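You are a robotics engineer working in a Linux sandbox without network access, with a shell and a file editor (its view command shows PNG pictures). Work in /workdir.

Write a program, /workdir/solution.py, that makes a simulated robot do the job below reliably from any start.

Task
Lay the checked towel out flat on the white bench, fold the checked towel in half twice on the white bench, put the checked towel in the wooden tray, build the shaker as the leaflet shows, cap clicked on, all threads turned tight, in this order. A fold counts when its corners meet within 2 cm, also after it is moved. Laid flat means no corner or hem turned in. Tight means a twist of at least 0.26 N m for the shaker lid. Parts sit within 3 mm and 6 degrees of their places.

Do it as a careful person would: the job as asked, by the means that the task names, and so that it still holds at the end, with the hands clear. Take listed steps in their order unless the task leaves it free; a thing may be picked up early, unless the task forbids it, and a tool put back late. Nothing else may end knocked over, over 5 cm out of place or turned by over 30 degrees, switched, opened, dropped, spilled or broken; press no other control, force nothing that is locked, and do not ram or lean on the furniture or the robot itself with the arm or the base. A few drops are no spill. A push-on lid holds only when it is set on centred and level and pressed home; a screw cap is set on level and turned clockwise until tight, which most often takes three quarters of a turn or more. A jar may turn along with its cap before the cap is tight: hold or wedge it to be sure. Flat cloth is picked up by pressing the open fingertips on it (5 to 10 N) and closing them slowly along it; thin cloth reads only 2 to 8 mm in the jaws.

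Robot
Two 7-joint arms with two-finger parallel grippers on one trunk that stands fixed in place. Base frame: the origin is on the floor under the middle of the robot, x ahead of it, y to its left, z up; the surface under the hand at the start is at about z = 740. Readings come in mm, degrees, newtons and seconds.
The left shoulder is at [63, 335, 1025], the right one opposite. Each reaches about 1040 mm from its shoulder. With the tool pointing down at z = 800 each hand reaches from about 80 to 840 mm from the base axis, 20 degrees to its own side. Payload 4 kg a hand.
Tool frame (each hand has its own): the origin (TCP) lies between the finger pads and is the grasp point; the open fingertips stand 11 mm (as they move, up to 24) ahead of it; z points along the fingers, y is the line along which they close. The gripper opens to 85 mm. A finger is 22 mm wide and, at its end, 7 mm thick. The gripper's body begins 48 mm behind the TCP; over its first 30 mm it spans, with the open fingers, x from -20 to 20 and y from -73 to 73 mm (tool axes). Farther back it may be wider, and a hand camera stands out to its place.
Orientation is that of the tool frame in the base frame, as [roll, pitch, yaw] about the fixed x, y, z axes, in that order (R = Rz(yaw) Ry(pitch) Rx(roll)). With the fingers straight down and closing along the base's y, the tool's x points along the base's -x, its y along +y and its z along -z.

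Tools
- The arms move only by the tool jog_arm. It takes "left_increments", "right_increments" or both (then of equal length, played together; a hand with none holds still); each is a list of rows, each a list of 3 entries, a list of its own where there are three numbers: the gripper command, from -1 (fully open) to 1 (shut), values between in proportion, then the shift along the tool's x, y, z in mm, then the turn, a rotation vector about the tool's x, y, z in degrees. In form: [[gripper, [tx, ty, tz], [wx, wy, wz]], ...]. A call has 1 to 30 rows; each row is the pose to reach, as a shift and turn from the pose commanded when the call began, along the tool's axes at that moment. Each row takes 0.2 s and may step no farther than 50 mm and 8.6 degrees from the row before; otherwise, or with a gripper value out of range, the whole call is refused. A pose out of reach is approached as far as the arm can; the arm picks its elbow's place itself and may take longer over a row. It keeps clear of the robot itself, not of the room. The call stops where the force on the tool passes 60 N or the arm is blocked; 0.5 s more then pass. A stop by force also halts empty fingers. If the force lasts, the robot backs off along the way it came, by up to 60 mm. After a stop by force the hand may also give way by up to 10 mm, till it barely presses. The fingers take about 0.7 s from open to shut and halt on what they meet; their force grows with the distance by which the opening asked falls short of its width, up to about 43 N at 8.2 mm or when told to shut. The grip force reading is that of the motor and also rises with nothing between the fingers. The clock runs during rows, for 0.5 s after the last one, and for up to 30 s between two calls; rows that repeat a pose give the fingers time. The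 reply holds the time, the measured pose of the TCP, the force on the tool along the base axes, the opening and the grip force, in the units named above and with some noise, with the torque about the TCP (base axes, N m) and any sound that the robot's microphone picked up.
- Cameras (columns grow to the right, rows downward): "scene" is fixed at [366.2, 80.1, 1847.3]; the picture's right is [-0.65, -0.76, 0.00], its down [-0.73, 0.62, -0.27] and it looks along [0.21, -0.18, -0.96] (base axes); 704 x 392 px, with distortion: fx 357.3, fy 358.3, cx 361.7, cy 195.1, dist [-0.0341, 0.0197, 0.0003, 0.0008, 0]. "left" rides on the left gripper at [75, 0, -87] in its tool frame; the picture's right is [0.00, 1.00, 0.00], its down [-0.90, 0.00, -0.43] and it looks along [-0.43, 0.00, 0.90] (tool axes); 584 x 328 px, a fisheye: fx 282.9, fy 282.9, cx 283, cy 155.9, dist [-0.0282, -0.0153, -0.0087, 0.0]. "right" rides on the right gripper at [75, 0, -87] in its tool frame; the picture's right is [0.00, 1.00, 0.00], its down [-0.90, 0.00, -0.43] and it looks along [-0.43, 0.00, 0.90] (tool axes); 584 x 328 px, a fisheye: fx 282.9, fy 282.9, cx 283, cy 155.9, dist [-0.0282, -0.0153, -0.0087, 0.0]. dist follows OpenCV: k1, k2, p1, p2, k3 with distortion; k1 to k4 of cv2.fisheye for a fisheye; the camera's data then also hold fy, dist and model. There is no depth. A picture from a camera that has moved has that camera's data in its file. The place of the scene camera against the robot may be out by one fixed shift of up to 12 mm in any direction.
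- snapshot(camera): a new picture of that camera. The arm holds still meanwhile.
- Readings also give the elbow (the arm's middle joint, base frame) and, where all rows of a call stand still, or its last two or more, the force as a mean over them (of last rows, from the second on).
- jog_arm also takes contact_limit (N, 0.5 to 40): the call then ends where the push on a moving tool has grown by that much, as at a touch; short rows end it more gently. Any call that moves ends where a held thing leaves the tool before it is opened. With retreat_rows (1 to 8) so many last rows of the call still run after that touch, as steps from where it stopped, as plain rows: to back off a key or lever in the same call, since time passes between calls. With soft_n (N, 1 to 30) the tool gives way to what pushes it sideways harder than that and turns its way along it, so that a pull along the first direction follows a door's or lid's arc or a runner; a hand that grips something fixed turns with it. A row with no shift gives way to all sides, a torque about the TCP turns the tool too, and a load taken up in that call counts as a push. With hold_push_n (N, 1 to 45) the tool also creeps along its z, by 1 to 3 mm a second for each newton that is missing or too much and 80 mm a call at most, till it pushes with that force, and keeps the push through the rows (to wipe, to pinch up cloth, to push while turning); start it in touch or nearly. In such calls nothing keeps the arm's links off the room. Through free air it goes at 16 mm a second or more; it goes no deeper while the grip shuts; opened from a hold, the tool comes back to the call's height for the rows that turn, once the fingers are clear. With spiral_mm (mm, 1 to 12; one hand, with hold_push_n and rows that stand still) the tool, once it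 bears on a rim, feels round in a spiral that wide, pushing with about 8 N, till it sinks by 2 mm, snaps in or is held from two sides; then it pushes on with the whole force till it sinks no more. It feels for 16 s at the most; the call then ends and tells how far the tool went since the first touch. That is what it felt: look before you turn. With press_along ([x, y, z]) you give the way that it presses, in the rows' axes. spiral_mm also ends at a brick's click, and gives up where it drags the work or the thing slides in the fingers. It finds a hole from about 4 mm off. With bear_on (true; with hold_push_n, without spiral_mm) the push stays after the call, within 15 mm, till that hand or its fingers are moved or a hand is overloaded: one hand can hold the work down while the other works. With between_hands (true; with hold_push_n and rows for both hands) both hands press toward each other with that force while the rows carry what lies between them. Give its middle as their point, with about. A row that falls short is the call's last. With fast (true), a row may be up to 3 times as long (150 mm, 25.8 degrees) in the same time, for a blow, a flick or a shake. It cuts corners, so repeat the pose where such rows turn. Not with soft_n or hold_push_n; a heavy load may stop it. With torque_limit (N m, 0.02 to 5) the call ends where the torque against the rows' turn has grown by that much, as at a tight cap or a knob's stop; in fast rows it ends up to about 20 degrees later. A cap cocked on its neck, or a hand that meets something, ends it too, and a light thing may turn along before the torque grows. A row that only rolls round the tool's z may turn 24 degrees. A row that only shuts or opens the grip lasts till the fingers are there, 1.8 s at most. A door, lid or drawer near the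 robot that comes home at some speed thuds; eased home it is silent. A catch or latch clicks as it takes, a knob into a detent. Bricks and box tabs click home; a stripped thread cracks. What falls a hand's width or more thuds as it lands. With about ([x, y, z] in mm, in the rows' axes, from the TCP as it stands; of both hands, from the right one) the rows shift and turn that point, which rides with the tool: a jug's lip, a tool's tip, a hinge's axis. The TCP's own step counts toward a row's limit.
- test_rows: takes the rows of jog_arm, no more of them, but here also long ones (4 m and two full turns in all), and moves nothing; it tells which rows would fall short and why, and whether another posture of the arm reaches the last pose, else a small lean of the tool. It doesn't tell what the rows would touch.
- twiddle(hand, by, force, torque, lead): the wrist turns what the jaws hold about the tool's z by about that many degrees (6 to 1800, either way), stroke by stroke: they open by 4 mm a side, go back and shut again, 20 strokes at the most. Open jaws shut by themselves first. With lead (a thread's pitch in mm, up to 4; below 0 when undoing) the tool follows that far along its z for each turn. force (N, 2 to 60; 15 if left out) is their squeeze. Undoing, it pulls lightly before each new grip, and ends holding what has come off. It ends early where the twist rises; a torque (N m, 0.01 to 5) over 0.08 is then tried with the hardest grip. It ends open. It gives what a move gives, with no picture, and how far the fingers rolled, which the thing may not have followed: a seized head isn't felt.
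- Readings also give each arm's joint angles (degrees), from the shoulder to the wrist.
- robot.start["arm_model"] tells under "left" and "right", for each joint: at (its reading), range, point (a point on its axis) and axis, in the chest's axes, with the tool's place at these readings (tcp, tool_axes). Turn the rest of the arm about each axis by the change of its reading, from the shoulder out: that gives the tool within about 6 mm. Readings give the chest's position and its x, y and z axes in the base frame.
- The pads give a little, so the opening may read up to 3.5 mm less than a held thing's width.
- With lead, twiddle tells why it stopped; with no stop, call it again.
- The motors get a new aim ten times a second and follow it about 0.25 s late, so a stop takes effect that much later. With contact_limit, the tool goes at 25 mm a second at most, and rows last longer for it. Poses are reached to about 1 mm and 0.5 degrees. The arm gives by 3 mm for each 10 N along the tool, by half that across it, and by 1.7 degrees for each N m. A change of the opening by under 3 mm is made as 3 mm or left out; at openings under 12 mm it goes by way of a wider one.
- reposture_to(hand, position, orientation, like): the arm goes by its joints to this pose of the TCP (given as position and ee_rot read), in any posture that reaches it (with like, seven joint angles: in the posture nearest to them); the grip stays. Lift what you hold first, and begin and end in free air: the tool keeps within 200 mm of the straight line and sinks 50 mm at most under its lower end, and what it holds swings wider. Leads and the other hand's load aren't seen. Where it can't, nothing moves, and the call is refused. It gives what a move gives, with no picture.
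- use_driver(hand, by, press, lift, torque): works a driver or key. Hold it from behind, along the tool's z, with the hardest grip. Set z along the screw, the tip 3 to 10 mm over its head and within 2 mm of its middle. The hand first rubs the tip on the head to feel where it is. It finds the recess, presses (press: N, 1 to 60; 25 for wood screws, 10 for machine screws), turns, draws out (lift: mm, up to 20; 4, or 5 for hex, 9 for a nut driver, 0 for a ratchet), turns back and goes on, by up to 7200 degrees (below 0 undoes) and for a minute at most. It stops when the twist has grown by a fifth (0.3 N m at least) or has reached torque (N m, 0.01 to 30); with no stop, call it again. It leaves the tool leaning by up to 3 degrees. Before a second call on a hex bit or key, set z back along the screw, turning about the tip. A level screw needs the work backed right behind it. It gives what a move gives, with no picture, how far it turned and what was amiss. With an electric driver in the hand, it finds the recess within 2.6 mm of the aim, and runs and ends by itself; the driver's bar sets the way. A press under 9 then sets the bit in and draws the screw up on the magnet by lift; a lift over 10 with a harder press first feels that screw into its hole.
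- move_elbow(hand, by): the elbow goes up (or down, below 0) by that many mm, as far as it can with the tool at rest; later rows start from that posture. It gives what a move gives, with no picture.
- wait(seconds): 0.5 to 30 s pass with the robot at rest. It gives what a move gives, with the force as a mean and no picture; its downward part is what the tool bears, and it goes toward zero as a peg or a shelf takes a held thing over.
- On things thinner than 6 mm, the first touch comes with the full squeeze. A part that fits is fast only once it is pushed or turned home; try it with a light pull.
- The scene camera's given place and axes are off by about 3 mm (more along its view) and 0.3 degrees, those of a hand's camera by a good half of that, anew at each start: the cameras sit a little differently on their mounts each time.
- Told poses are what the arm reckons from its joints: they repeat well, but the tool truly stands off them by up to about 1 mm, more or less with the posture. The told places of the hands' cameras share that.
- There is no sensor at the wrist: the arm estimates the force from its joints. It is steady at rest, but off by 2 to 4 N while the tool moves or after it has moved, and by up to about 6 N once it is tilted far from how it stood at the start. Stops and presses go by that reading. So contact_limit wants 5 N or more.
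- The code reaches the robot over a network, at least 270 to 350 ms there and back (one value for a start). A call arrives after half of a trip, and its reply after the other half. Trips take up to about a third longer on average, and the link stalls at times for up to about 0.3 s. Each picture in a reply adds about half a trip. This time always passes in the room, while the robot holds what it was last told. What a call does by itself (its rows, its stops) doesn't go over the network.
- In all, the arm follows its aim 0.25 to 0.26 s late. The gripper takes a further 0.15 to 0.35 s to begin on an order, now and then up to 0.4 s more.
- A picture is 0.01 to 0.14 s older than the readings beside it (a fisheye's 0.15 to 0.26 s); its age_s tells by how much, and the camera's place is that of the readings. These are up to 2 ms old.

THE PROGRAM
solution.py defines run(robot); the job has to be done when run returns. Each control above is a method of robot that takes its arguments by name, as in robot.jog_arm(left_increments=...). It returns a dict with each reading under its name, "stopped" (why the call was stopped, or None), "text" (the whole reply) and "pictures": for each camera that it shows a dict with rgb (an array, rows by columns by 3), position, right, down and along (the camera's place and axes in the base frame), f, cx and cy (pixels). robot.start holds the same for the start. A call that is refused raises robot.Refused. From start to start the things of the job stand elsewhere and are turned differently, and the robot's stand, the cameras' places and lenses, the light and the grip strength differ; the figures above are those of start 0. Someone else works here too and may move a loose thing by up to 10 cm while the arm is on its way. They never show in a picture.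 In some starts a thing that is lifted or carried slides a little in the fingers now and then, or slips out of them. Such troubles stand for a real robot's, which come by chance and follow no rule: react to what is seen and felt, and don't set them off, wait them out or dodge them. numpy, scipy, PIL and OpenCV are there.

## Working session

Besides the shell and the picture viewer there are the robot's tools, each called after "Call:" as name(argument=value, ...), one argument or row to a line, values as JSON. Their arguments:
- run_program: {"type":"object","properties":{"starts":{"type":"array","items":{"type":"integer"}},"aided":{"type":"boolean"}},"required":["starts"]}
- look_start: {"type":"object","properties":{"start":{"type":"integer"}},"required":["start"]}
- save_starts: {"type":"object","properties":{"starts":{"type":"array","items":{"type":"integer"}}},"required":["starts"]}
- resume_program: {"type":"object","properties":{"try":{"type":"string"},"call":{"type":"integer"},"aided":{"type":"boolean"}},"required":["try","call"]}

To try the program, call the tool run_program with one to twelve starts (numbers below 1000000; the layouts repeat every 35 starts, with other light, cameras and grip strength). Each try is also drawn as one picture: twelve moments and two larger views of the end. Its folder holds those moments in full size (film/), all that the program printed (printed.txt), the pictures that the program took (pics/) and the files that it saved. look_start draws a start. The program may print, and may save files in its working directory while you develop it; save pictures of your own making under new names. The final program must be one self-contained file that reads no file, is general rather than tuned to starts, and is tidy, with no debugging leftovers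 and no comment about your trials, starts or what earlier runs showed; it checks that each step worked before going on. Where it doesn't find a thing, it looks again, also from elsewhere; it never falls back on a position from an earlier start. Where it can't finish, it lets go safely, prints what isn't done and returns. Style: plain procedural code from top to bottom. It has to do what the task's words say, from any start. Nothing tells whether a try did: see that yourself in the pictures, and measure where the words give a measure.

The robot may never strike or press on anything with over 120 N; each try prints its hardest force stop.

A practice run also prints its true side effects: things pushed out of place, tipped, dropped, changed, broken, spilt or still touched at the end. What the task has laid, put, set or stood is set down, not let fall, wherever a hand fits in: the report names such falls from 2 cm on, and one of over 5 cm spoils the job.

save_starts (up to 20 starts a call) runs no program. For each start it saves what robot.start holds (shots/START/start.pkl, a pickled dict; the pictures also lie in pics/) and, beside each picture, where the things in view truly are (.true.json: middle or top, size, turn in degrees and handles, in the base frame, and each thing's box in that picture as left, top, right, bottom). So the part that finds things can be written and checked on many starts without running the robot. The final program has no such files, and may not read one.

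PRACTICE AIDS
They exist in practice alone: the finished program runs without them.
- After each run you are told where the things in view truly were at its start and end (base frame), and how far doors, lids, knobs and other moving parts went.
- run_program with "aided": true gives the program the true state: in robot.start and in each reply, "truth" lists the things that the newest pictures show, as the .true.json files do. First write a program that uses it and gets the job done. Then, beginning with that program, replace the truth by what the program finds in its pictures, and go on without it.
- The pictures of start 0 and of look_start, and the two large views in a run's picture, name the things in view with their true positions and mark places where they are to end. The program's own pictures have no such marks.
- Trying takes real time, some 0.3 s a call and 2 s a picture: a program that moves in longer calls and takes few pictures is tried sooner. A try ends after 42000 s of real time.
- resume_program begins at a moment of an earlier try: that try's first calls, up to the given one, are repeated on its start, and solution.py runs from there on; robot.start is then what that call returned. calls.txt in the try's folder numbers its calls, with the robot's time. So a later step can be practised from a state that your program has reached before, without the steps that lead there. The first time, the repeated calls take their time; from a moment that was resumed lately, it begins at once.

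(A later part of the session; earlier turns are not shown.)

```bash
cd /workdir; cat src/c_towel.py | head -420
```

```text
# ---------------------------------------------------------------- holding cloth

def clamp(hands):
    """Shuts the fingers with their full force, which they only reach once they are off the bench."""
    play({hand: [here(hand, 6), here(hand, 6, 3 * UP), here(hand, 0, 3 * UP), here(hand, 0, 3 * UP)] for hand in hands})
    for _ in range(3):
        weak = [hand for hand in hands if now["reply"][hand + "_finger_force"] < 19]
        if weak:
            play({hand: [here(hand, gap(hand) + 4, UP), here(hand, 0, UP), here(hand, 0, UP)] for hand in weak})


def pinch(spots, opening):
    """Presses the open fingertips on the cloth at {hand: (place, yaw)} and closes them along it."""
    aim.update({hand: (yaw, UPRIGHT) for hand, (place, yaw) in spots.items()})
    glide({hand: by_tips(hand, np.r_[place, TOP + 60], yaw, opening=opening) for hand, (place, yaw) in spots.items()})
    for opening in (opening, opening + 6, opening + 12):
        goals = {hand: by_tips(hand, np.r_[place, TOP + 8], yaw, opening=opening) for hand, (place, yaw) in spots.items()}
        play({hand: line(pos(hand), rot(hand), *goal, step=99, count=3) + [goal] * 2 for hand, goal in goals.items()})
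        closing = [opening] * 3 + list(np.linspace(opening, 13, (opening - 8) // 5))
        bear({hand: [here(hand, g, rot(hand)[:, 2] * (tip_reach(opening) - tip_reach(g))) for g in closing] for hand in spots}, 7)
        clamp(list(spots))
        spots = {hand: spots[hand] for hand in spots if gap(hand) < 0.5}
        if not spots:
            return
        play({hand: [here(hand, opening + 6)] * 2 for hand in spots})
    raise Trouble("the fingers did not catch the towel")


def sweep(goals, count, power=1.0, yaws=None, tilt=None):
    """Carries pinched cloth to {hand: fingertips}. With a power over 1 it goes across early and up or down late."""
    paths = {}
    for hand, goal in goals.items():
        start, (yaw0, tilt0) = tip(hand), aim[hand]
        aim[hand] = yaw1, tilt1 = yaws[hand] if yaws else yaw0, tilt0 if tilt is None else tilt
        offset = turn_vector(rot(hand) @ by_tips(hand, start, yaw0, tilt0)[1].T)
        paths[hand] = []
        for s in np.arange(1, count + 1) / count:
            tips = start + (goal - start) * [1 - (1 - s) ** power, 1 - (1 - s) ** power, s]
            r = by_tips(hand, tips, yaw0 + (yaw1 - yaw0) * s, np.multiply(tilt0, 1 - s) + np.multiply(tilt1, s))[1]
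            r = turn(offset * (1 - s)) @ r
            paths[hand].append((tips - 24 * r[:, 2], r, 0))
    play(paths)
    check_held(goals)


def check_held(hands):
    if any(gap(hand) < 0.4 for hand in hands):
        raise Trouble("the towel slipped out of the fingers")


def has_layers(hand, count):
    return 0.88 * count < gap(hand) < count + 3


def let_go(hands, opening, rise=80):
    play({hand: [here(hand, opening)] * 3 + line(pos(hand), rot(hand), *here(hand, opening, (UP - rot(hand)[:, 2]) * rise / 2), count=5)
          for hand in hands})


def scoop(hand, place, inward, opening):
    """Takes the cloth by an edge that lies on the bench: one finger holds it down while the other slides in under it."""
    def pose(g, lead=0):
        tilt = np.cross(np.r_[inward, 0], UP) * min(10, math.degrees(math.asin(2 / (g + 7))))
        p, r, _ = by_tips(hand, np.r_[place + inward * (opening - 10 - g / 2), TOP + 9], yaw_across(inward, 0), tilt, g)
        return p, r, max(13, g - lead)
    first = pose(opening)
    move(hand, first[0] + 50 * UP, first[1], opening)
    play({hand: line(pos(hand), rot(hand), *first, count=3) + [first] * 2})
    closing = [pose(g, 5) for g in np.linspace(opening, 13, (opening - 8) // 5)]
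    bear({hand: [first] * 3 + closing}, 7, press_along=downward(hand))
    clamp([hand])
    log("    >> scoop", gap(hand))  #dev
    return has_layers(hand, 2)


def grip_overhang(hand, place, inward, r, opening, way, bite, layers):
    """Takes a hem that hangs over the bench's edge by its two faces, or else lets it be. The lower fingertip follows way: (inward, z)."""
    side = np.sign(r[:2, 1] @ inward)
    drift = 1.3 * (r[:2, 2] - inward * (r[:2, 2] @ inward)) / -r[2, 2]

    def pose(s, z, g=opening):
        return by_finger(np.r_[place + inward * s + drift * (TOP + 8 - z), z], r, g, side)
    entry = pose(*way[0])
    move(hand, pose(way[0][0], TOP + 50)[0], r, opening)
    move(hand, pose(way[0][0], TOP + 8)[0])
    if move(hand, entry[0], step=5, contact_limit=10):
        deepest = way[0][1] + pos(hand)[2] - entry[0][2] + 2
        log("    !! deepest", deepest)  #dev
        if deepest > TOP - 10:
            raise Trouble("there is no room for the fingers beside the bench")
        way = [(s, max(z, deepest)) for s, z in way]
    play({hand: line(pos(hand), rot(hand), *pose(*way[1]), count=3) + [pose(*point) for point in way[2:] + way[-1:]]})
    tw("under", hand)  #dev
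    last, z = way[-1]
    closing = [pose(last + (bite - last) * s, z, opening + (13 - opening) * s) for s in (0.2, 0.4, 0.6, 0.8, 1, 1)]
    play({hand: closing + [pose(bite, z, 0)] * 3})
    if now["reply"][hand + "_finger_force"] < 19:
        clamp([hand])
    log("    >> overhang", gap(hand))  #dev
    if has_layers(hand, layers):
        return True
    play({hand: closing[::-1] + [pose(*point) for point in way[::-1]] + [pose(way[0][0], TOP + 50)]})
    return False


def slide_off(hand, way, opening):
    """Opens a little, with the lower finger kept still, draws the fingers out along this way and lifts them."""
    tips, r = tip(hand), rot(hand)
    shifts = [np.multiply(way, s) for s in (0, 0, 0, *range(0, 50, 5))]
    play({hand: [by_finger(tips + shift, r, opening, -1) for shift in shifts + [shifts[-1] + z * UP for z in (15, 50)]]})


# ---------------------------------------------------------------- the towel

LONG, WIDE = 452.0, 314.0
ASIDE = 30  #dev
FAR = 20  #dev
FARWAY = (0.15, -0.8, 0.5)  #dev
SCOOP = 2  #dev


def look_pose(hand, centre):
    """A pose beside centre from which the hand's camera looks straight down."""
    side = 1 if hand == "left" else -1
    return np.r_[centre + [0, side * 165], TOP + 260], turn([-25 * side, 0, 0]) @ down(-90 * side), 85


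def look_down(centre):
    goals = {hand: look_pose(hand, np.array(centre, float)) for hand in HANDS}
    for hand in reversed(HANDS):
        if np.linalg.norm(turn_vector(goals[hand][1] @ rot(hand).T)) > 50:
            swing(hand, *goals[hand][:2])
    glide(goals)
    return [snap(hand) for hand in HANDS]


def find_scene():
    """Finds the towel, the bench's front edge, the foot of the leaflet and the tray."""
    first = [prepared(now["robot"].start["pictures"][hand], 85) for hand in HANDS]
    if now["reply"]["right_joint angles"][1] < 0 or now["reply"]["right_elbow"][1] < -450:
        call("move_elbow", hand="right", by=120)
    swing("left", [430, 200, 1080], down(-120))
    first.append(snap("left"))
    outline = towel_outline(first, (550, -100), 450)
    centres = [(520, -100), (520, 80), (520, -250)]
    if outline is not None:
        centres.insert(0, outline.mean(0))
    for _ in range(6):
        centre = centres.pop(0)
        mark("start")  #dev
        pics = look_down(centre)
        outline = towel_outline(pics, centre, 330)
        if outline is not None and np.linalg.norm(outline.mean(0) - centre) < 25:
            break
        if outline is not None:
            centres.insert(0, outline.mean(0))
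        if not centres:
            raise Trouble("the towel was not found")
    if outline is None:
        raise Trouble("the towel was not found")
    middle, near = outline.mean(0), outline[:, 0].min()
    edge = front_edge(pics, middle[1], near - 150, near + 25) or front_edge(look_down(centre - [80, 0]), middle[1], near - 220, near + 25)
    if edge is None:
        raise Trouble("the bench's edge was not found")
    scene.update(middle=middle, outline=outline, edge=edge, foot=leaflet_foot(pics, middle[1], edge + 385, edge + 560))
    scene["tray"] = tray_pose(first + pics, middle + [30, 320], edge) or look_at_tray(middle + [30, 320])
    log("    >> scene", middle.round(), round(edge, 1), [round(scene["foot"](middle[1] + y)) for y in (-156, 156)], scene["tray"])  #dev
    return pics


def look_at_tray(guess):
    for shift in ((0, -50), (0, 70), (110, 0), (-90, 0)):
        p = np.r_[guess + shift, TOP + 280]
        swing("left", p, lean("left", p, -90))
        mark("tray")  #dev
        tray = tray_pose([snap("left")], guess, scene["edge"])
        if tray:
            log("    >> tray", tray)  #dev
            return tray
    raise Trouble("the tray was not found")


def tray_rim(near, far):
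    """The y of the tray's rightmost point between these distances from the bench's edge."""
    centre, angle = scene["tray"]
    corners = [centre + (a * heading(angle) + b * heading(angle + 90))[:2] for a, b in ((-145, 110), (-145, -110), (145, -110), (145, 110))]
    rim = np.vstack([np.linspace(a, b, 40) for a, b in zip(corners, corners[1:])])
    return rim[(rim[:, 0] > scene["edge"] + near) & (rim[:, 0] < scene["edge"] + far), 1].min(initial=1000)


def nudge_tray():
    """Slides the tray a little to the left where it leaves the towel too little room. Tells whether it did."""
    need = min(40, scene["middle"][1] + max(191 - tray_rim(-50, 240), 161 - tray_rim(-50, LONG + 13)))
    log("    >> nudge", round(need))  #dev
    if need < 8:
        return False
    centre, angle = scene["tray"]
    pose = lambda s, z: by_tips("left", np.r_[centre, TOP + z] + s * heading(angle + 90), angle - 90, opening=85)
    move("left", *pose(60, 140))
    move("left", *pose(60, 16), step=20)
    move("left", *pose(93 + need, 16), step=6, contact_limit=25)
    play({"left": [here("left", 85, shift) for shift in ((0, -12, 0), (0, -12, 120))]})
    scene["tray"] = look_at_tray(centre + [0, need])
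    return True


def abreast(y, x, z):
    """Both hands side by side about y, as far apart as they hold the towel."""
    half = min(WIDE - 26, np.linalg.norm(tip("left") - tip("right"))) / 2
    return {"left": np.array([x, y + half, z]), "right": np.array([x, y - half, z])}


def pinch_row(cells, row, left, right, opening):
    """Pinches the towel with both hands, at these offsets (away, to the left) from the two outer squares of a row."""
    a, b = check_at(cells, row, 7)[0], check_at(cells, row, 0)[0]
    across = unit(a - b)
    axes = np.array([-left_of(across), across])
    pinch({"left": (a + left @ axes, yaw_across(axes[0], -90)), "right": (b + right @ axes, yaw_across(axes[0], 90))}, opening)


def shake_out(pics, y):
    """Lifts the crumpled towel at two squares on its far side, so that its flaps fall open, and lays it down again."""
    outline = towel_outline(pics, scene["middle"], 330)
    if outline is None:
        raise Trouble("the towel was lost from sight")
    dots = np.array([p for pic in pics for p in dark_checks(pic, TOP + 4)])

    def square(offset):
        nearest = dots[np.linalg.norm(dots - outline.mean(0) - offset, axis=1).argmin()]
        return dots[np.linalg.norm(dots - nearest, axis=1) < 14].mean(0)
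    left, right = square((34, 129)) + [11, -7], square((72, -140)) + [8, -18]
    log("    >> lift", left.round(), right.round())  #dev
    pinch({"left": (left, -90), "right": (right, 90)}, 50)
    edge, half = scene["edge"], (left[1] - right[1] - 4) / 2
    sweep({"left": np.r_[left + [-33, 0], TOP + 290], "right": np.array([left[0] - 33, right[1] + 4, TOP + 325])}, 12)
    sweep({"left": np.array([edge + 380, y + half, TOP + 270]), "right": np.array([edge + 380, y - half, TOP + 305])}, 7)
    sweep({"left": np.array([edge + 125, y + half, TOP + 35]), "right": np.array([edge + 90, y - half, TOP + 60])}, 14, 1.35)
    let_go(HANDS, 45)


def drape(cells, reach, y):
    """Hangs the towel by the ends of its far hem in front of the bench, and draws it up over the edge."""
    def hold(columns, aside):
        seen = [column for column in columns if (0, column) in cells] or columns[:1]
        column = next((column for column in seen if reach[column] >= 22), seen[0])
        return 14 if reach[column] >= 22 else -5, aside if column == columns[0] else PITCH * (column - columns[0])
    edge = scene["edge"]
    far = min(scene["foot"](y - WIDE / 2) + 2, scene["foot"](y + WIDE / 2) + 2, edge + LONG + 13)
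    holds = {"left": hold((7, 6, 5), -5), "right": hold((0, 1, 2), -19)}
    pinch_row(cells, 0, holds["left"], holds["right"], 46)
    held = abreast(y, 0, 0)
    to = lambda x, z, way: {hand: held[hand] + [x, 0, z] + way * (holds[hand][0] - 14) for hand in HANDS}
    sweep(to(edge - 25, TOP + 445, UP), 22, 0.8, {"left": -90, "right": 90})
    sweep(to(edge - 20, TOP + 260, UP), 6)
    sweep(to(far - 32, TOP + 25, heading(0)), 22)
    sweep(to(far - 32, TOP + 8, heading(0)), 2)
    play({hand: [here(hand, 14, (x, 0, 0)) for x in (0, 0, 5.5, 11, 16.5, 22)]
          + [here(hand, 30, (22 - 17 * s, 0, 70 * s)) for s in (0.25, 0.5, 0.75, 1)] for hand in HANDS})


def row_counts(cells, rows):
    return np.array([sum((row, column) in cells for column in range(8)) for row in range(rows)])


def lies_flat(cells, reach):
    """All rows of squares show, but for one that hangs over the bench's edge, and the far hem is not turned in."""
    counts = row_counts(cells, 11)
    if counts[:10].min() < 6 or counts[:10].sum() < 77 or np.median(reach) < 11:
        return False
    return counts[10] >= 5 or check_at(cells, 10, 4)[0][0] < scene["edge"] + 20


def lay_flat(pics):
    y = min(scene["middle"][1] + 8, tray_rim(-50, LONG + 13) - WIDE / 2 - 12)
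    cells, reach = {}, None
    for _ in range(7):
        draping = row_counts(cells, 4).sum() >= 18
        try:
            if draping:
                drape(cells, reach, y)
            else:
                shake_out(pics, y - 18)
        except Trouble:
            log("    !! flat step failed")  #dev
            draping = False
            let_go_safely()
        mark("flat" if draping else "l1")  #dev
        pics = look_down((scene["edge"] + (220 if draping else 200), y))
        cells = scene["cells"] = lattice(pics, TOP + 2.5)
        reach = hem_reach(pics, cells) if cells else None
        log("    >> rows", row_counts(cells, 11), reach)  #dev
        if draping and lies_flat(cells, reach):
            return
    raise Trouble("the towel would not lie flat")


def fold_across():
    """Lifts the towel by its middle line, so that it hangs doubled, and draws it on to the bench with its hems overhanging."""
    edge = scene["edge"]
    y = min(scene["middle"][1] + 8, tray_rim(-50, 240) - 183)
    pinch_row(scene["cells"], 5, (4, -13), (5, 16), 44)
    span, skew = np.linalg.norm(tip("left") - tip("right")), 10
    left = y + WIDE / 2 - 18
    to = lambda x, z: {"left": np.array([x, left, z]), "right": np.array([x, left - span, z])}
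    sweep(to(tip("left")[0], TOP + 250), 10, yaws={"left": -90, "right": 90})
    sweep(to(edge - 40, TOP + 250), 9)
    sweep(to(edge - 20, TOP + 160), 4)
    goals, slant = to(edge + 184, TOP + 12), math.degrees(skew / span)
    goals["right"][0] += skew
    sweep(goals, 18, yaws={"left": slant - 90, "right": slant + 90}, tilt=(0, 20, 0))
    let_go(HANDS, 30)
    for shift in (165, 130):
        mark("f1")  #dev
        scene["cells"] = lattice(look_down((max(edge + shift, 235 + shift), y)), TOP + 6)
        counts = row_counts(scene["cells"], 8)
        log("    >> rows", counts)  #dev
        if counts[1:5].sum() >= 26 and counts[6:].sum() <= 3:
            return
    raise Trouble("the first fold is not even")


def carry(goals, rolls, count):
    """Carries the flap to {hand: fingertips}, while the hands roll to {hand: roll}."""
    paths = {}
    for hand, goal in goals.items():
        start, roll = tip(hand), now[hand + " roll"]
        offset = turn_vector(rot(hand) @ rolled(hand, start, roll).T)
        paths[hand] = []
        for s in np.arange(1, count + 1) / count:
            tips = start + (goal - start) * s
            r = turn(offset * (1 - s)) @ rolled(hand, tips, roll + (rolls[hand] - roll) * s)
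            paths[hand].append((tips - 24 * r[:, 2], r, 0))
        now[hand + " roll"] = rolls[hand]
    play(paths)
    check_held(goals)


def take_left_side(cells):
    """The left hand takes the two overhanging corners while the right holds the towel down. Then that takes the first fold's left end."""
    edge, ahead, leftward = scene["edge"], np.array([1.0, 0]), np.array([0, 1.0])
    square, away, across = check_at(cells, 5, 7)
    corner = np.array([edge - 16, (square - 22 * away + 7 * across)[1]])
    above = np.r_[corner + 20, TOP + 120]
    swing("left", above, rolled("left", above, -28))
    square = check_at(cells, 0, 7)[0]
    above = np.r_[square + [0, -145], TOP + 190]
    swing("right", above, lean("right", above, 0))
    play({"right": [by_tips("right", np.r_[square - 20 * away - 30 * across, TOP + z], 0, (0, 15, 0)) for z in (60, 60, 30, 12, 12)]})
    bear({"right": [here("right", 0)] * 4}, 9, press_along=downward("right"), bear_on=True)
    way = [(-16, TOP - 34), (11, TOP - 33), (11, TOP - 20), (14, TOP - 5), (19, TOP + 7)]
    r = rolled("left", np.r_[corner, TOP], -28)
    if not any(grip_overhang("left", corner + shift, -leftward, r, 85, way, 26, 2) for shift in ((0, 0), (1, 4), (2, -4), (0, 9))):
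        raise Trouble("the fingers did not catch the two corners")
    tw("c shut", "left")  #dev
    move("right", pos("right") + 25 * UP, step=10)
    for attempt in range(4):
        above = np.r_[square + [-10, -10], TOP + 120]
        move("right", above, lean("right", above, 0), 80)
        mark("rod")  #dev
        seen = end_check(snap("right"), square, ahead, leftward)
        log("    >> rod end moved", None if seen is None else (seen - square).round())  #dev
        if seen is not None and np.linalg.norm(seen - square) < (28 if attempt else 15):
            square = seen
        if scoop("right", square - SCOOP * away + (5 + attempt) * across, -across, 44):
            return
        let_go(["right"], 44, 40)
    raise Trouble("the fingers did not catch the end of the fold")


def slid_by(pics, corner, along):
    """How far the lower half has slid to the left at its near and its far end, going by its outer squares."""
    dots = np.array([p for pic in pics for p in dark_checks(pic, TOP + 4)]).reshape(-1, 2) - corner
    ahead, off = dots @ along, dots @ left_of(along) - 32
    outer = (off > -24) & (off < 7) & (ahead > 5) & (ahead < 240)
    halves = [off[outer & half] for half in (ahead < 120, ahead >= 120)]
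    log("    >> outer", [h.round() for h in halves])  #dev
    return [np.median(half if len(half) else off[outer]) if outer.any() else 0 for half in halves]


def fold_along():
    """Turns the left half over on to the right one like a page, and aims it at where the lower corners are seen."""
    square, away, across = check_at(scene["cells"], 5, 0)
    near = square - 22 * away - 32 * across
    take_left_side(scene["cells"])
    span = np.linalg.norm((tip("right") - tip("left"))[:2]) + 2
    now.update({"left roll": -28, "right roll": 0})

    def flap(x, y, z, far_y, far_z, left_roll, right_roll, count):
        far = np.array([x + math.sqrt(span ** 2 - (far_y - y) ** 2 - (far_z - z) ** 2), far_y, TOP + far_z])
        carry({"left": np.array([x, y, TOP + z]), "right": far}, {"left": left_roll, "right": right_roll}, count)
    x, y = scene["edge"] + 35, tip("left")[1] - 8
    rest = max(min(tray_rim(-50, 240) - 212, scene["middle"][1] - 36), near[1] + 30)
    flap(x, y, 45, (y + tip("right")[1]) / 2, 48, -20, -10, 6)
    flap(x, rest + 255, 76, rest + 252, 79, -10, -5, 8)
    flap(x, rest + 182, 134, rest + 179, 145, 0, 0, 6)
    mark("f2 top")  #dev
    ahead, leftward = np.array([1.0, 0]), np.array([0, 1.0])
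    near = end_check(snap("left"), np.array([x - 5, rest + 36]), -ahead, -leftward)
    far = end_check(snap("right"), np.array([x + 200, rest + 20]), ahead, -leftward)
    log("    >> base", near, far)  #dev
    if near is None and far is None:
        raise Trouble("the towel's lower half was not seen")
    near, far = far - [203, -20] if near is None else near, near + [203, -20] if far is None else far
    along = unit(far - near)
    near, far = near - 25 * along - 32 * left_of(along), far + 3 * along - 32 * left_of(along)

    def approach(short, z, far_z, roll, count):
        along = unit(far - near)
        x, y = near + 2 * along + ASIDE * left_of(along)
        flap(x, y + short, z, (far + FAR * left_of(along))[1] + short, far_z, roll, roll * 8 / 7, count)
    approach(132, 128, 142, 0, 2)
    approach(92, 84, 126, 13, 4)
    for short, z, far_z, roll, count in ((52, 42, 104, 26, 5), (22, 22, 70, 31, 4)):
        log("    >> corners", near.round(), far.round())  #dev
        approach(short, z, far_z, roll, count)
        mark("f2 pull")  #dev
        slid = slid_by([snap(hand) for hand in HANDS], near, unit(far - near))
        near, far = near + leftward * slid[0], far + leftward * slid[1]
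```

```bash
cd /workdir; cat src/c_towel.py | tail -n +421
```

```text
    log("    >> corners", near.round(), far.round())  #dev
    approach(7, 15, 42, 34, 3)
    approach(0, 12, 15, 35, 3)
    tw("f2 laid", "left")  #dev
    slide_off("right", FARWAY, 26)
    tw("f2 far off", "right")  #dev
    slide_off("left", (-1, 0, 0), 13)
    tw("f2 open", "left")  #dev
    above = np.r_[max(near[0] + 80, 380), near[1] + 300, TOP + 220]
    move("left", above, lean("left", above, 0), 85)
    scene["packet"] = look_at_packet((near + far) / 2 + [0, WIDE / 4])


def packet_corner(pic):
    """The near right corner of the twice-folded towel, going by the squares of its top layer, and the direction of its long side."""
    cells = lattice([pic], TOP + 9)
    rows = np.flatnonzero(row_counts(cells, 8) >= 2)
    log("    >> packet", row_counts(cells, 8))  #dev
    if not 3 <= len(rows) <= 6:
        return None
    square, along, across = check_at(cells, rows[-1], 0)
    return (square - 33 * along, along) if abs(bearing(along)) < 25 else None


def look_at_packet(guess):
    for shift, height in ((25, 230), (-20, 190), (-60, 150)):
        p = np.r_[guess + [shift, 0], TOP + height]
        move("right", p, lean("right", p, 0), 85)
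        mark("packet")  #dev
        packet = packet_corner(snap("right"))
        if packet and np.linalg.norm(packet[0] + [LONG / 4, WIDE / 4] - guess) < 55:
            return packet
    raise Trouble("the second fold is not even")


def take_packet(r, opening):
    """The right hand slides the packet a little over the bench's edge, and the left takes all its layers there."""
    edge, (corner, along) = scene["edge"], scene["packet"]
    x, y = corner + along * LONG / 2 + left_of(along) * (WIDE / 4 - 5)
    hem = np.array([min(corner[0], edge - 27), corner[1] + 24])
    aside, above = np.array([x + 32, y - 170, TOP + 220]), np.r_[hem + [10, 0], TOP + 130]
    move("right", aside, lean("right", aside, 0), 70)
    swing("left", above, r)
    stop = x + 11 + hem[0] - corner[0]
    push = [(x + 32, z) for z in (90, 60, 25, 8, 2, 2)] + [(s, 2) for s in (*np.linspace(x + 32, stop, 12), stop)]
    play({"right": [by_tips("right", np.array([s, y, TOP + z]), 0, opening=70) for s, z in push]})
    depth = 33 if edge > 260 else 20
    way = [(-9, TOP - depth), (19, TOP - depth + 1), (19, TOP - depth / 2), (19, TOP - 5), (22, TOP + 7)]
    for _ in range(4):
        for _ in range(3):
            mark("t pushed")  #dev
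            packet = packet_corner(snap("left"))
            if not packet or np.linalg.norm(packet[0] + [0, 24] - hem) > 50:
                break
            hem[1], short = packet[0][1] + 24, packet[0][0] - hem[0]
            log("    >> short", round(short))  #dev
            if short < 5:
                hem[0] += np.clip(short, -6, 0)
                break
            play({"right": [here("right", 70, (-short * s, 0, 0)) for s in (0.25, 0.5, 0.75, 1, 1)]})
        if grip_overhang("left", hem, np.array([1.0, 0]), r, opening, way, 27, 4):
            tw("t pinched", "left")  #dev
            play({"right": [here("right", 70, shift) for shift in ((6, 0, 8), (8, 0, 50), (40, -200, 190))]})
            return
        hem[0] -= 2
        move("left", above)
    raise Trouble("the fingers did not catch all the layers")


def put_in_tray():
    """Lifts the packet by its hems and draws it over the tray's far rim down into the tray."""
    centre, angle = scene["tray"] = look_at_tray(scene["tray"][0])
    slope, opening = (np.interp(scene["edge"], (230, 330), ends) for ends in ((30, 42), (85, 72)))
    sideways = np.clip((-200 - scene["packet"][0][1]) / 4.7, 0, 16)

    def slant(yaw, back):
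        return turn_vector(turn(heading(yaw + 90) * -back) @ turn(heading(yaw) * -sideways))
    take_packet(turn(slant(0, slope)) @ down(-90), opening)
    aim["left"] = (-90, slant(0, slope))
    sweep({"left": np.r_[tip("left")[:2] + [170, 0], TOP + 290]}, 15, 0.8, tilt=slant(0, 0))
    along = heading(angle)[:2]
    sweep({"left": np.r_[centre + 160 * along, TOP + 290]}, 14, yaws={"left": angle - 90}, tilt=slant(angle, 0))
    tw("t hang", "left")  #dev
    sweep({"left": np.r_[centre + 160 * along, TOP + 255]}, 3)
    sweep({"left": np.r_[centre - 86 * along - 44 * left_of(along), TOP + 15]}, 22, 1.2, tilt=slant(angle, 30))
    tw("t laid", "left")  #dev
    tips, r = tip("left"), rot("left")
    side = np.sign(r[:2, 1] @ along)
    retreat = [(6, 0, 13), (6, 0, 13), (10, 0, 20), (10, 0, 26), (10, 0, 26)] + [(10 + 4 * k, 7 * k, 26) for k in range(1, 9)]
    play({"left": [by_finger(tips + np.r_[-along * back, z], r, opening, side) for back, z, opening in retreat]})
    for shift in (-25, 30):
        p = np.r_[centre + [0, shift], TOP + 230]
        move("left", p, lean("left", p, -90), 85)
        mark("end")  #dev
        outline = towel_outline([snap("left")], centre, 220)
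        log("    >> in tray", None if outline is None else (outline.mean(0) - centre).round())  #dev
        if outline is not None and np.linalg.norm(outline.mean(0) - centre) < 50:
            return
    raise Trouble("the towel does not lie well inside the tray")
```

```bash
cd /workdir; cat src/b_eyes.py
```

```text
# ---------------------------------------------------------------- pictures

PITCH = 39.0  # of the towel's checks


def bent(pic, angle):
    """Distance from the picture's centre, in focal lengths, of a ray at this angle to the camera's axis."""
    k = pic["dist"]
    return angle * (1 + k[0] * angle ** 2 + k[1] * angle ** 4 + k[2] * angle ** 6 + k[3] * angle ** 8)


def project(pic, points):
    d = np.asarray(points, float) - pic["position"]
    x, y, z = d @ np.array(pic["right"]), d @ np.array(pic["down"]), d @ np.array(pic["along"])
    r = np.hypot(x, y) + 1e-9
    scale = bent(pic, np.minimum(np.arctan2(r, z), 1.3)) / r
    return np.stack([pic["cx"] + pic["f"] * scale * x, pic["cy"] + pic["fy"] * scale * y], -1)


def prepared(pic, opening):
    """A hand camera's picture with the bench scaled to white, and with the pixels that the fingers leave free."""
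    rgb = pic["rgb"].astype(np.float32)
    middle = rgb[:190, 70:-70].reshape(-1, 3)
    low, high = np.percentile(middle.min(1), (55, 92))
    white = np.median(middle[(middle.min(1) >= low) & (middle.min(1) <= high)], 0)
    y, x = np.indices(rgb.shape[:2])
    x, y = (x - pic["cx"]) / pic["f"], (y - pic["cy"]) / pic["fy"]
    angles = np.linspace(0, 1.3, 100)
    angle = np.interp(np.hypot(x, y), bent(pic, angles), angles)
    z = np.hypot(x, y) / np.tan(angle + 1e-9) + 1e-9
    back = np.maximum(0.90 * y + 0.43 * z, 1e-6)
    ahead = 64 * (0.90 * z - 0.43 * y) / back - 87
    aside = abs(x) / back
    finger = (86 * aside > opening / 2 - 4) & ((64 * aside < opening / 2 + 14) | (ahead < -14))
    hidden = (ahead < -38) | (ahead < tip_reach(opening) + 3) & finger
    return dict(pic, rgb=rgb / white, free=~hidden & (angle < 0.98))


def snap(hand):
    reply = now["robot"].snapshot(camera=hand)
    log_snap(hand, reply)  #dev
    return prepared(reply["pictures"][hand], gap(hand))


def sample(pic, points, image=None):
    """The picture's values at a grid of points; nan where it does not show them."""
    uv = project(pic, points).astype(np.float32)
    image = (pic["rgb"] if image is None else image).astype(np.float32)
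    image[~pic["free"]] = math.nan
    return cv2.remap(image, uv[..., 0], uv[..., 1], cv2.INTER_LINEAR, borderValue=(math.nan,) * 3)


def grid(centre, half, z, step):
    a = np.arange(-half, half + step / 2, step)
    x, y = np.meshgrid(centre[0] + a, centre[1] + a, indexing="ij")
    return np.stack([x, y, np.full_like(x, z)], -1)


def disc(mm, step=2.0):
    n = int(mm / step) | 1
    return cv2.getStructuringElement(cv2.MORPH_ELLIPSE, (n, n))


def ramp(v, low, high):
    return np.clip((v - low) / (high - low), 0, 1).astype(np.float32)


def hue(pic, name):
    """How much each pixel has the colour of a thing, from 0 to 1."""
    rgb = cv2.GaussianBlur(pic["rgb"], (0, 0), 0.7)
    r, g, b = np.moveaxis(rgb / (rgb.sum(-1, keepdims=True) + 0.15), -1, 0)
    if name == "cap":
        return ramp(g - b, 0.06, 0.2) * ramp(g - r, 0.0, 0.04)
    if name == "ring":
        return cv2.morphologyEx(ramp(r - b, 0.08, 0.3) * ramp(r - g, 0.04, 0.14), cv2.MORPH_TOPHAT, disc(44))
    if name == "lid":
        return ramp(b - r, 0.08, 0.2) * ramp(b - g, 0.04, 0.1)
    if name == "bottle":
        return ramp(np.minimum(g, b) - r, 0.02, 0.06) * ramp(g - b, -0.07, -0.04)
    if name == "tray":
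        return ramp(r - b, 0.08, 0.16) * ramp(g - b, 0.0, 0.03)
    plain = 1 - ramp(np.ptp(rgb, axis=-1) / (rgb.mean(-1) + 0.1), 0.25, 0.45)
    if name == "strainer":
        return np.log(rgb.mean(-1) + 0.1) * plain
    grey = np.log(rgb.mean(-1) + 0.1)
    return np.minimum(abs(grey - cv2.medianBlur(grey, 5)) + abs(grey - cv2.GaussianBlur(grey, (0, 0), 2)) / 2, 0.15) * cv2.erode(plain, disc(14)) / 0.15


def band(inner, outer, step, reach):
    r = np.linalg.norm(grid((0, 0), reach, 0, step), axis=-1)
    k = ramp(r, inner - step / 2, inner + step / 2) ** (inner > 0) * (1 - ramp(r, outer - step / 2, outer + step / 2))
    return k / k.sum()


LOOKS = {"ball": (19, (9, 18), (23, 28), 0.2), "strainer": (22, (20, 25), (8, 17), 0.45), "ring": (6, (26, 30), (14, 23), 0.3),
         "lid": (14, (0, 29), (33, 39), 0.5), "cap": (10, (0, 13), (16, 21), 0.5)}


def spot(pic, name, centre, half, foot=TOP + 4, allowed=None):
    """The best match of a small part in a picture: its place and how clear it is (1 is the least that counts)."""
    height, inside, outside, least = LOOKS[name]
    points = grid(centre, half + 42, foot + height, 1.5)
    like = sample(pic, points, hue(pic, name))
    seen = np.isfinite(like).astype(np.float32)
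    plus, minus = band(*inside, 1.5, 42), band(*outside, 1.5, 42)
    mean = lambda image, kernel: cv2.filter2D(image, -1, kernel, borderType=cv2.BORDER_CONSTANT)
    like = np.nan_to_num(like)
    score = mean(like, plus) / (mean(seen, plus) + 1e-6) - mean(like, minus) / (mean(seen, minus) + 1e-6)
    good = (mean(seen, plus) > 0.9) & (mean(seen, minus) > 0.7) & (np.linalg.norm(points[..., :2] - centre[:2], axis=-1) < half)
    if allowed:
        good &= allowed(points)
    score = np.where(good, score, 0)
    i, j = np.unravel_index(score.argmax(), score.shape)
    near = np.linalg.norm(points - points[i, j], axis=-1) < 7
    weight = np.maximum(score[near] - 0.85 * score[i, j], 0) + 1e-9
    return weight @ points[near][:, :2] / weight.sum(), score[i, j] / least


def loop_heading(pic, centre, z):
    """The direction in which the ring's loop stands out."""
    turns = np.arange(0, 360, 5)
    like = sample(pic, np.array([[np.r_[centre, z] + r * heading(a) for r in range(36, 56, 2)] for a in turns]), hue(pic, "ring"))
    return bearing(np.nansum(like, 1) @ np.array([heading(a) for a in turns]))


def bottle_axis(tilt, az):
    return heading(az) * math.sin(math.radians(tilt)) + UP * math.cos(math.radians(tilt))


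def bottle_middle(x, y, tilt):
    return np.array([x, y, TOP + 2 + 75 * math.cos(math.radians(tilt)) + 29 * math.sin(math.radians(tilt))])


def bottle_misfit(views, x, y, tilt, az):
    """How badly the outline of a bottle in this pose matches the teal in the pictures: -1 is a perfect match."""
    axis, side = bottle_axis(tilt, az), heading(az + 90)
    angles = np.linspace(0, 2 * math.pi, 24, endpoint=False)[:, None]
    circle = np.cos(angles) * side + np.sin(angles) * np.cross(axis, side)
    shell = bottle_middle(x, y, tilt) + np.vstack([r * circle + along * axis for along, r in ((-75, 29), (50, 29), (75, 26.5))])
    gain = total = 0
    for pic, like in views:
        outline = np.zeros(like.shape, np.uint8)
        cv2.fillConvexPoly(outline, cv2.convexHull(np.int32(project(pic, shell) * 16)), 255, cv2.LINE_AA, 4)
        outline = outline * pic["free"] / np.float32(255)
        gain += np.sum(outline * (2 * like - 1))
        total += like.sum()
    return -gain / max(total, 1)


def bottle_pose(pics, centre, half, allowed):
    """Fits a cylinder to the teal: its middle, its tilt and the heading of its mouth."""
    points = grid(centre, half, TOP + 30, 3.0)
    views, blobs = [], []
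    for pic in pics:
        like = hue(pic, "bottle") * pic["free"]
        blob = cv2.morphologyEx(np.uint8(like > 0.5), cv2.MORPH_CLOSE, disc(30))
        count, labels = cv2.connectedComponents(cv2.morphologyEx(blob, cv2.MORPH_OPEN, disc(30)))
        found = [(sample(pic, points, labels == k) > 0.5) & allowed(points) for k in range(1, count)]
        if found and max(map(np.sum, found)) > 150:
            k = np.argmax(list(map(np.sum, found)))
            contours = cv2.findContours(np.uint8(labels == k + 1), cv2.RETR_EXTERNAL, cv2.CHAIN_APPROX_SIMPLE)[0]
            body = cv2.drawContours(np.zeros_like(blob), contours, -1, 1, -1)
            views.append((pic, np.maximum(like * cv2.dilate(body, disc(14)), cv2.erode(body, disc(10)))))
            blobs.append((pic["position"][:2], points[found[k]][:, :2]))
    if not views:
        return None
    eye, blob = max(blobs, key=lambda b: len(b[1]))
    c = blob.mean(0)
    az = bearing(np.linalg.svd(blob - c, full_matrices=False)[2][0])

    def fit(pose, start, steps):
        f = minimize(lambda v: bottle_misfit(views, *pose(v)), start, method="Nelder-Mead",
                     options=dict(initial_simplex=np.vstack([start, start + np.diag(steps)]), xatol=0.3, fatol=1e-3, maxfev=170))
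        return f.fun, pose(f.x)
    fits = [fit(lambda v: (*v, 0, 0), c + (eye - c) * 0.2, (12, 12))]
    if fits[0][0] > -0.88:
        fits += [fit(lambda v: (*v[:2], np.clip(v[2], 50, 90), v[3]), np.r_[c, 80, a], (15, 15, -20, 12)) for a in (az, az + 180)]
    misfit, (x, y, tilt, az) = min(fits)
    middle = bottle_middle(x, y, tilt)
    if tilt > 78:
        ends = np.array([[middle + 20 * UP + heading(az) * way * k for k in range(52, 66)] for way in (1, -1)])
        shade = np.nanmean([np.nanmean(sample(pic, ends), (1, 2)) for pic, _ in views], 0)
        tilt, az = 90, az + 180 * (shade[0] < shade[1])
    return (middle, tilt, (az + 180) % 360 - 180) if misfit < -0.5 else None


def dark_checks(pic, z):
    """Where the dark squares of the towel's pattern lie."""
    points = grid(np.array(pic["position"]) + 60 * np.array(pic["along"]), 330, z, 2.0)
    grey = sample(pic, points).mean(-1)
    seen = np.isfinite(grey)
    grey = cv2.GaussianBlur(np.where(seen, grey, 0.9), (0, 0), 1.3)
    lows = (grey <= cv2.erode(grey, np.ones((9, 9)))) & (cv2.erode(np.uint8(seen), np.ones((7, 7))) > 0)
    lows[:12] = lows[-12:] = lows[:, :12] = lows[:, -12:] = False
    angles = np.arange(24) * math.pi / 12
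    found = []
    for i, j in np.argwhere(lows):
        ring = grey[np.round(i + 8 * np.cos(angles)).astype(int), np.round(j + 8 * np.sin(angles)).astype(int)]
        if grey[i, j] < 0.52 * np.median(ring) and np.percentile(ring, 20) > 1.45 * grey[i, j]:
            weight = np.maximum(0.6 * grey[i, j] + 0.4 * np.percentile(ring, 20) - grey[i - 4:i + 5, j - 4:j + 5], 0)
            found.append(np.tensordot(weight, points[i - 4:i + 5, j - 4:j + 5, :2]) / weight.sum())
    return found


def lattice(pics, z):
    """The largest patch of dark squares in rows and columns: {(row, column): place}, rows counted from the far one, columns from the right."""
    dots = []
    for pic in pics:
        for p in dark_checks(pic, z):
            twin = [k for k, q in enumerate(dots) if np.linalg.norm(p - q) < 14]
            if twin:
                dots[twin[0]] = (dots[twin[0]] + p) / 2
            else:
                dots.append(p)
    dots = np.array(dots).reshape(-1, 2)
    best, tried = {}, set()
    for seed in range(len(dots)):
        d = dots - dots[seed]
        d = d[abs(np.linalg.norm(d, axis=1) - PITCH) < 5]
        if seed in tried or len(d) != 4:
            continue
        axes = np.array([d[d[:, 0].argmax()], d[d[:, 1].argmax()]])
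        if abs(np.linalg.det(axes)) < 0.85 * PITCH ** 2 or axes[0, 0] < 0.85 * PITCH:
            continue
        cells, used, todo = {(0, 0): dots[seed]}, {seed}, [(0, 0)]
        for i, j in todo:
            for step in ((1, 0), (-1, 0), (0, 1), (0, -1)):
                cell = (i + step[0], j + step[1])
                miss = np.linalg.norm(dots - cells[i, j] - step @ axes, axis=1)
                k = miss.argmin()
                if cell not in cells and k not in used and miss[k] < 11:
                    cells[cell] = dots[k]
                    used.add(k)
                    todo.append(cell)
        tried |= used
        best = max(best, cells, key=len)
    if len(best) < 12:
        return {}
    index = np.array(list(best))
    right = max(range(index[:, 1].min(), index[:, 1].max()), key=lambda j: ((index[:, 1] >= j) & (index[:, 1] < j + 8)).sum() + 2 * (index[:, 1] == j).sum())
    far = max((i for i in index[:, 0] if (index[:, 0] == i).sum() >= 5), default=index[:, 0].max())
    return {(far - i, j - right): p for (i, j), p in best.items() if i <= far and 0 <= j - right < 8}


def check_at(cells, row, column):
    """The place of a square, reckoned from the nearest ones seen, and the towel's two directions there."""
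    index, places = np.array(list(cells), float), np.array(list(cells.values()))
    away = abs(index - [row, column]) @ [1, 1.5]
    weight = 1 / (1 + away[:, None] ** 2 / 9)
    axes = np.linalg.lstsq(np.c_[index, np.ones(len(index))] * weight, places * weight, rcond=None)[0][:2]
    k = away.argmin()
    return places[k] + ([row, column] - index[k]) @ axes, -unit(axes[0]), unit(axes[1])


def towel_outline(pics, centre, half):
    """Points of the bench that the towel covers."""
    points = grid(centre, half, TOP + 3, 2.0)
    dots = np.array([p for pic in pics for p in dark_checks(pic, TOP + 3)]).reshape(-1, 2)
    apart = np.linalg.norm(dots[:, None] - dots, axis=-1)
    dots = dots[(abs(apart - PITCH) < 6).sum(1) >= 2]
    cover = np.zeros(points.shape[:2], np.uint8)
    for i, j in np.int32((dots - points[0, 0, :2]) / 2):
        cv2.circle(cover, (j, i), 15, 1, -1)
    count, labels, stats, _ = cv2.connectedComponentsWithStats(cover)
    if count < 2 or stats[1:, 4].max() < 5000:
        return None
    return points[labels == 1 + stats[1:, 4].argmax()][:, :2]


def line_strength(pics, origin, angle, xs, ys):
    """For lines across the bench at these distances from origin: the share of each that shows an edge."""
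    x, y = np.meshgrid(xs, ys, indexing="ij")
    points = np.r_[origin, TOP] + x[..., None] * heading(angle) + y[..., None] * heading(angle + 90)
    shares = []
    for pic in pics:
        shade = cv2.GaussianBlur(np.log(sample(pic, points) + 0.1), (3, 5), 0)
        step = abs(np.gradient(shade, axis=0)).max(-1) / (xs[1] - xs[0])
        seen = np.isfinite(step)
        shares.append((np.where(seen, np.tanh(step / 0.03), 0).sum(1), seen.sum(1)))
    return sum(s[0] for s in shares) / np.maximum(sum(s[1] for s in shares), len(ys) / 2)


def front_edge(pics, y, near, far):
    """The x of the bench's front edge, between near and far: the last clear edge that runs right across."""
    found = []
    for pic in pics:
        xs = np.arange(near, far, 1.0)
        share = line_strength([pic], (0, y), 0, xs, np.arange(-130, 131, 3.0))
        if share.max() > 0.6:
            k = np.flatnonzero(share > 0.85 * share.max())[-1]
            weight = np.maximum(share - 0.7 * share.max(), 0) * (abs(xs - xs[k]) < 9)
            found.append(weight @ xs / weight.sum())
    return np.mean(found) if found and np.ptp(found) < 12 else None


def leaflet_foot(pics, y, near, far):
    """The first long edge behind the work: a function that gives its x at any y."""
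    xs = np.arange(near, far, 2.0)
    turns = np.arange(-24, 25, 1.5)
    share = np.array([line_strength(pics, (0, y) + heading(0)[:2] * near, a, xs - near, np.arange(-150, 151, 5.0)) for a in turns])
    if share.max() < 0.55:
        return lambda at: far + 0 * at
    best = share.max(1).argmax()
    x = xs[np.flatnonzero(share[best] > 0.5 * share.max())[0]]
    a = math.radians(turns[best])
    return lambda at: near + (x - near) / math.cos(a) - math.tan(a) * (at - y)


def tray_pose(pics, centre, edge):
    """The middle of the tray and the heading of its long side."""
    points = grid(centre, 360, TOP + 20, 4.0)
    likes = np.array([sample(pic, points, hue(pic, "tray")) for pic in pics])
    seen = np.isfinite(likes) & (points[..., 0] > edge + 15)
    like = np.where(seen, 2 * likes - 1, 0).sum(0) / np.maximum(seen.sum(0), 1)
    plate = grid((0, 0), 200, 0, 4.0)
    best = (0,)
    for angle in np.arange(-45, 45, 1.5):
        out = np.maximum(abs(plate @ heading(angle)) - 145, abs(plate @ heading(angle + 90)) - 110)
        kernel = np.clip(-out / 2, -1, 1) * (out < 16) * np.where(out < -16, 0.3, 1)
        score = cv2.filter2D(np.float32(like), -1, np.float32(kernel / abs(kernel).sum()), borderType=cv2.BORDER_CONSTANT)
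        i, j = np.unravel_index(score.argmax(), score.shape)
        best = max(best, (score[i, j], angle, i, j))
    return (points[best[2:]][:2], best[1]) if best[0] > 0.3 else None


def hem_reach(pics, cells):
    """How far the stripes run on beyond the far row of squares, column by column."""
    reach = []
    for column in range(8):
        p, u, w = check_at(cells, 0, column)
        points = np.array([[np.r_[p + u * k + w * s, TOP + 3] for s in range(-16, 17, 2)] for k in range(10, 46, 2)])
        pic = max(pics, key=lambda q: (np.isfinite(sample(q, points)).sum(), -np.linalg.norm(q["position"][:2] - p)))
        grey = sample(pic, points).mean(-1)
        sides = grey[:, -3:].mean(1) if column < 7 else grey[:, :3].mean(1)
        ended = grey[:, 5:12].min(1) > 0.8 * np.minimum(sides, grey[:, :3].mean(1))
        reach.append(8 + 2 * np.argmax(np.r_[ended, True]))
    return np.array(reach)


def end_check(pic, guess, along, across):
    """The square near guess that lies farthest along and across."""
    dots = [p for p in dark_checks(pic, TOP + 4) if np.linalg.norm(p - guess) < 125]
    paired = [p for p in dots if np.linalg.norm(p - guess) < 75
              and any(abs(np.linalg.norm(p - q) - PITCH) < 6 and (p - q) @ along > 30 for q in dots)]
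    return max(paired, key=lambda p: p @ (along + across), default=None)
```

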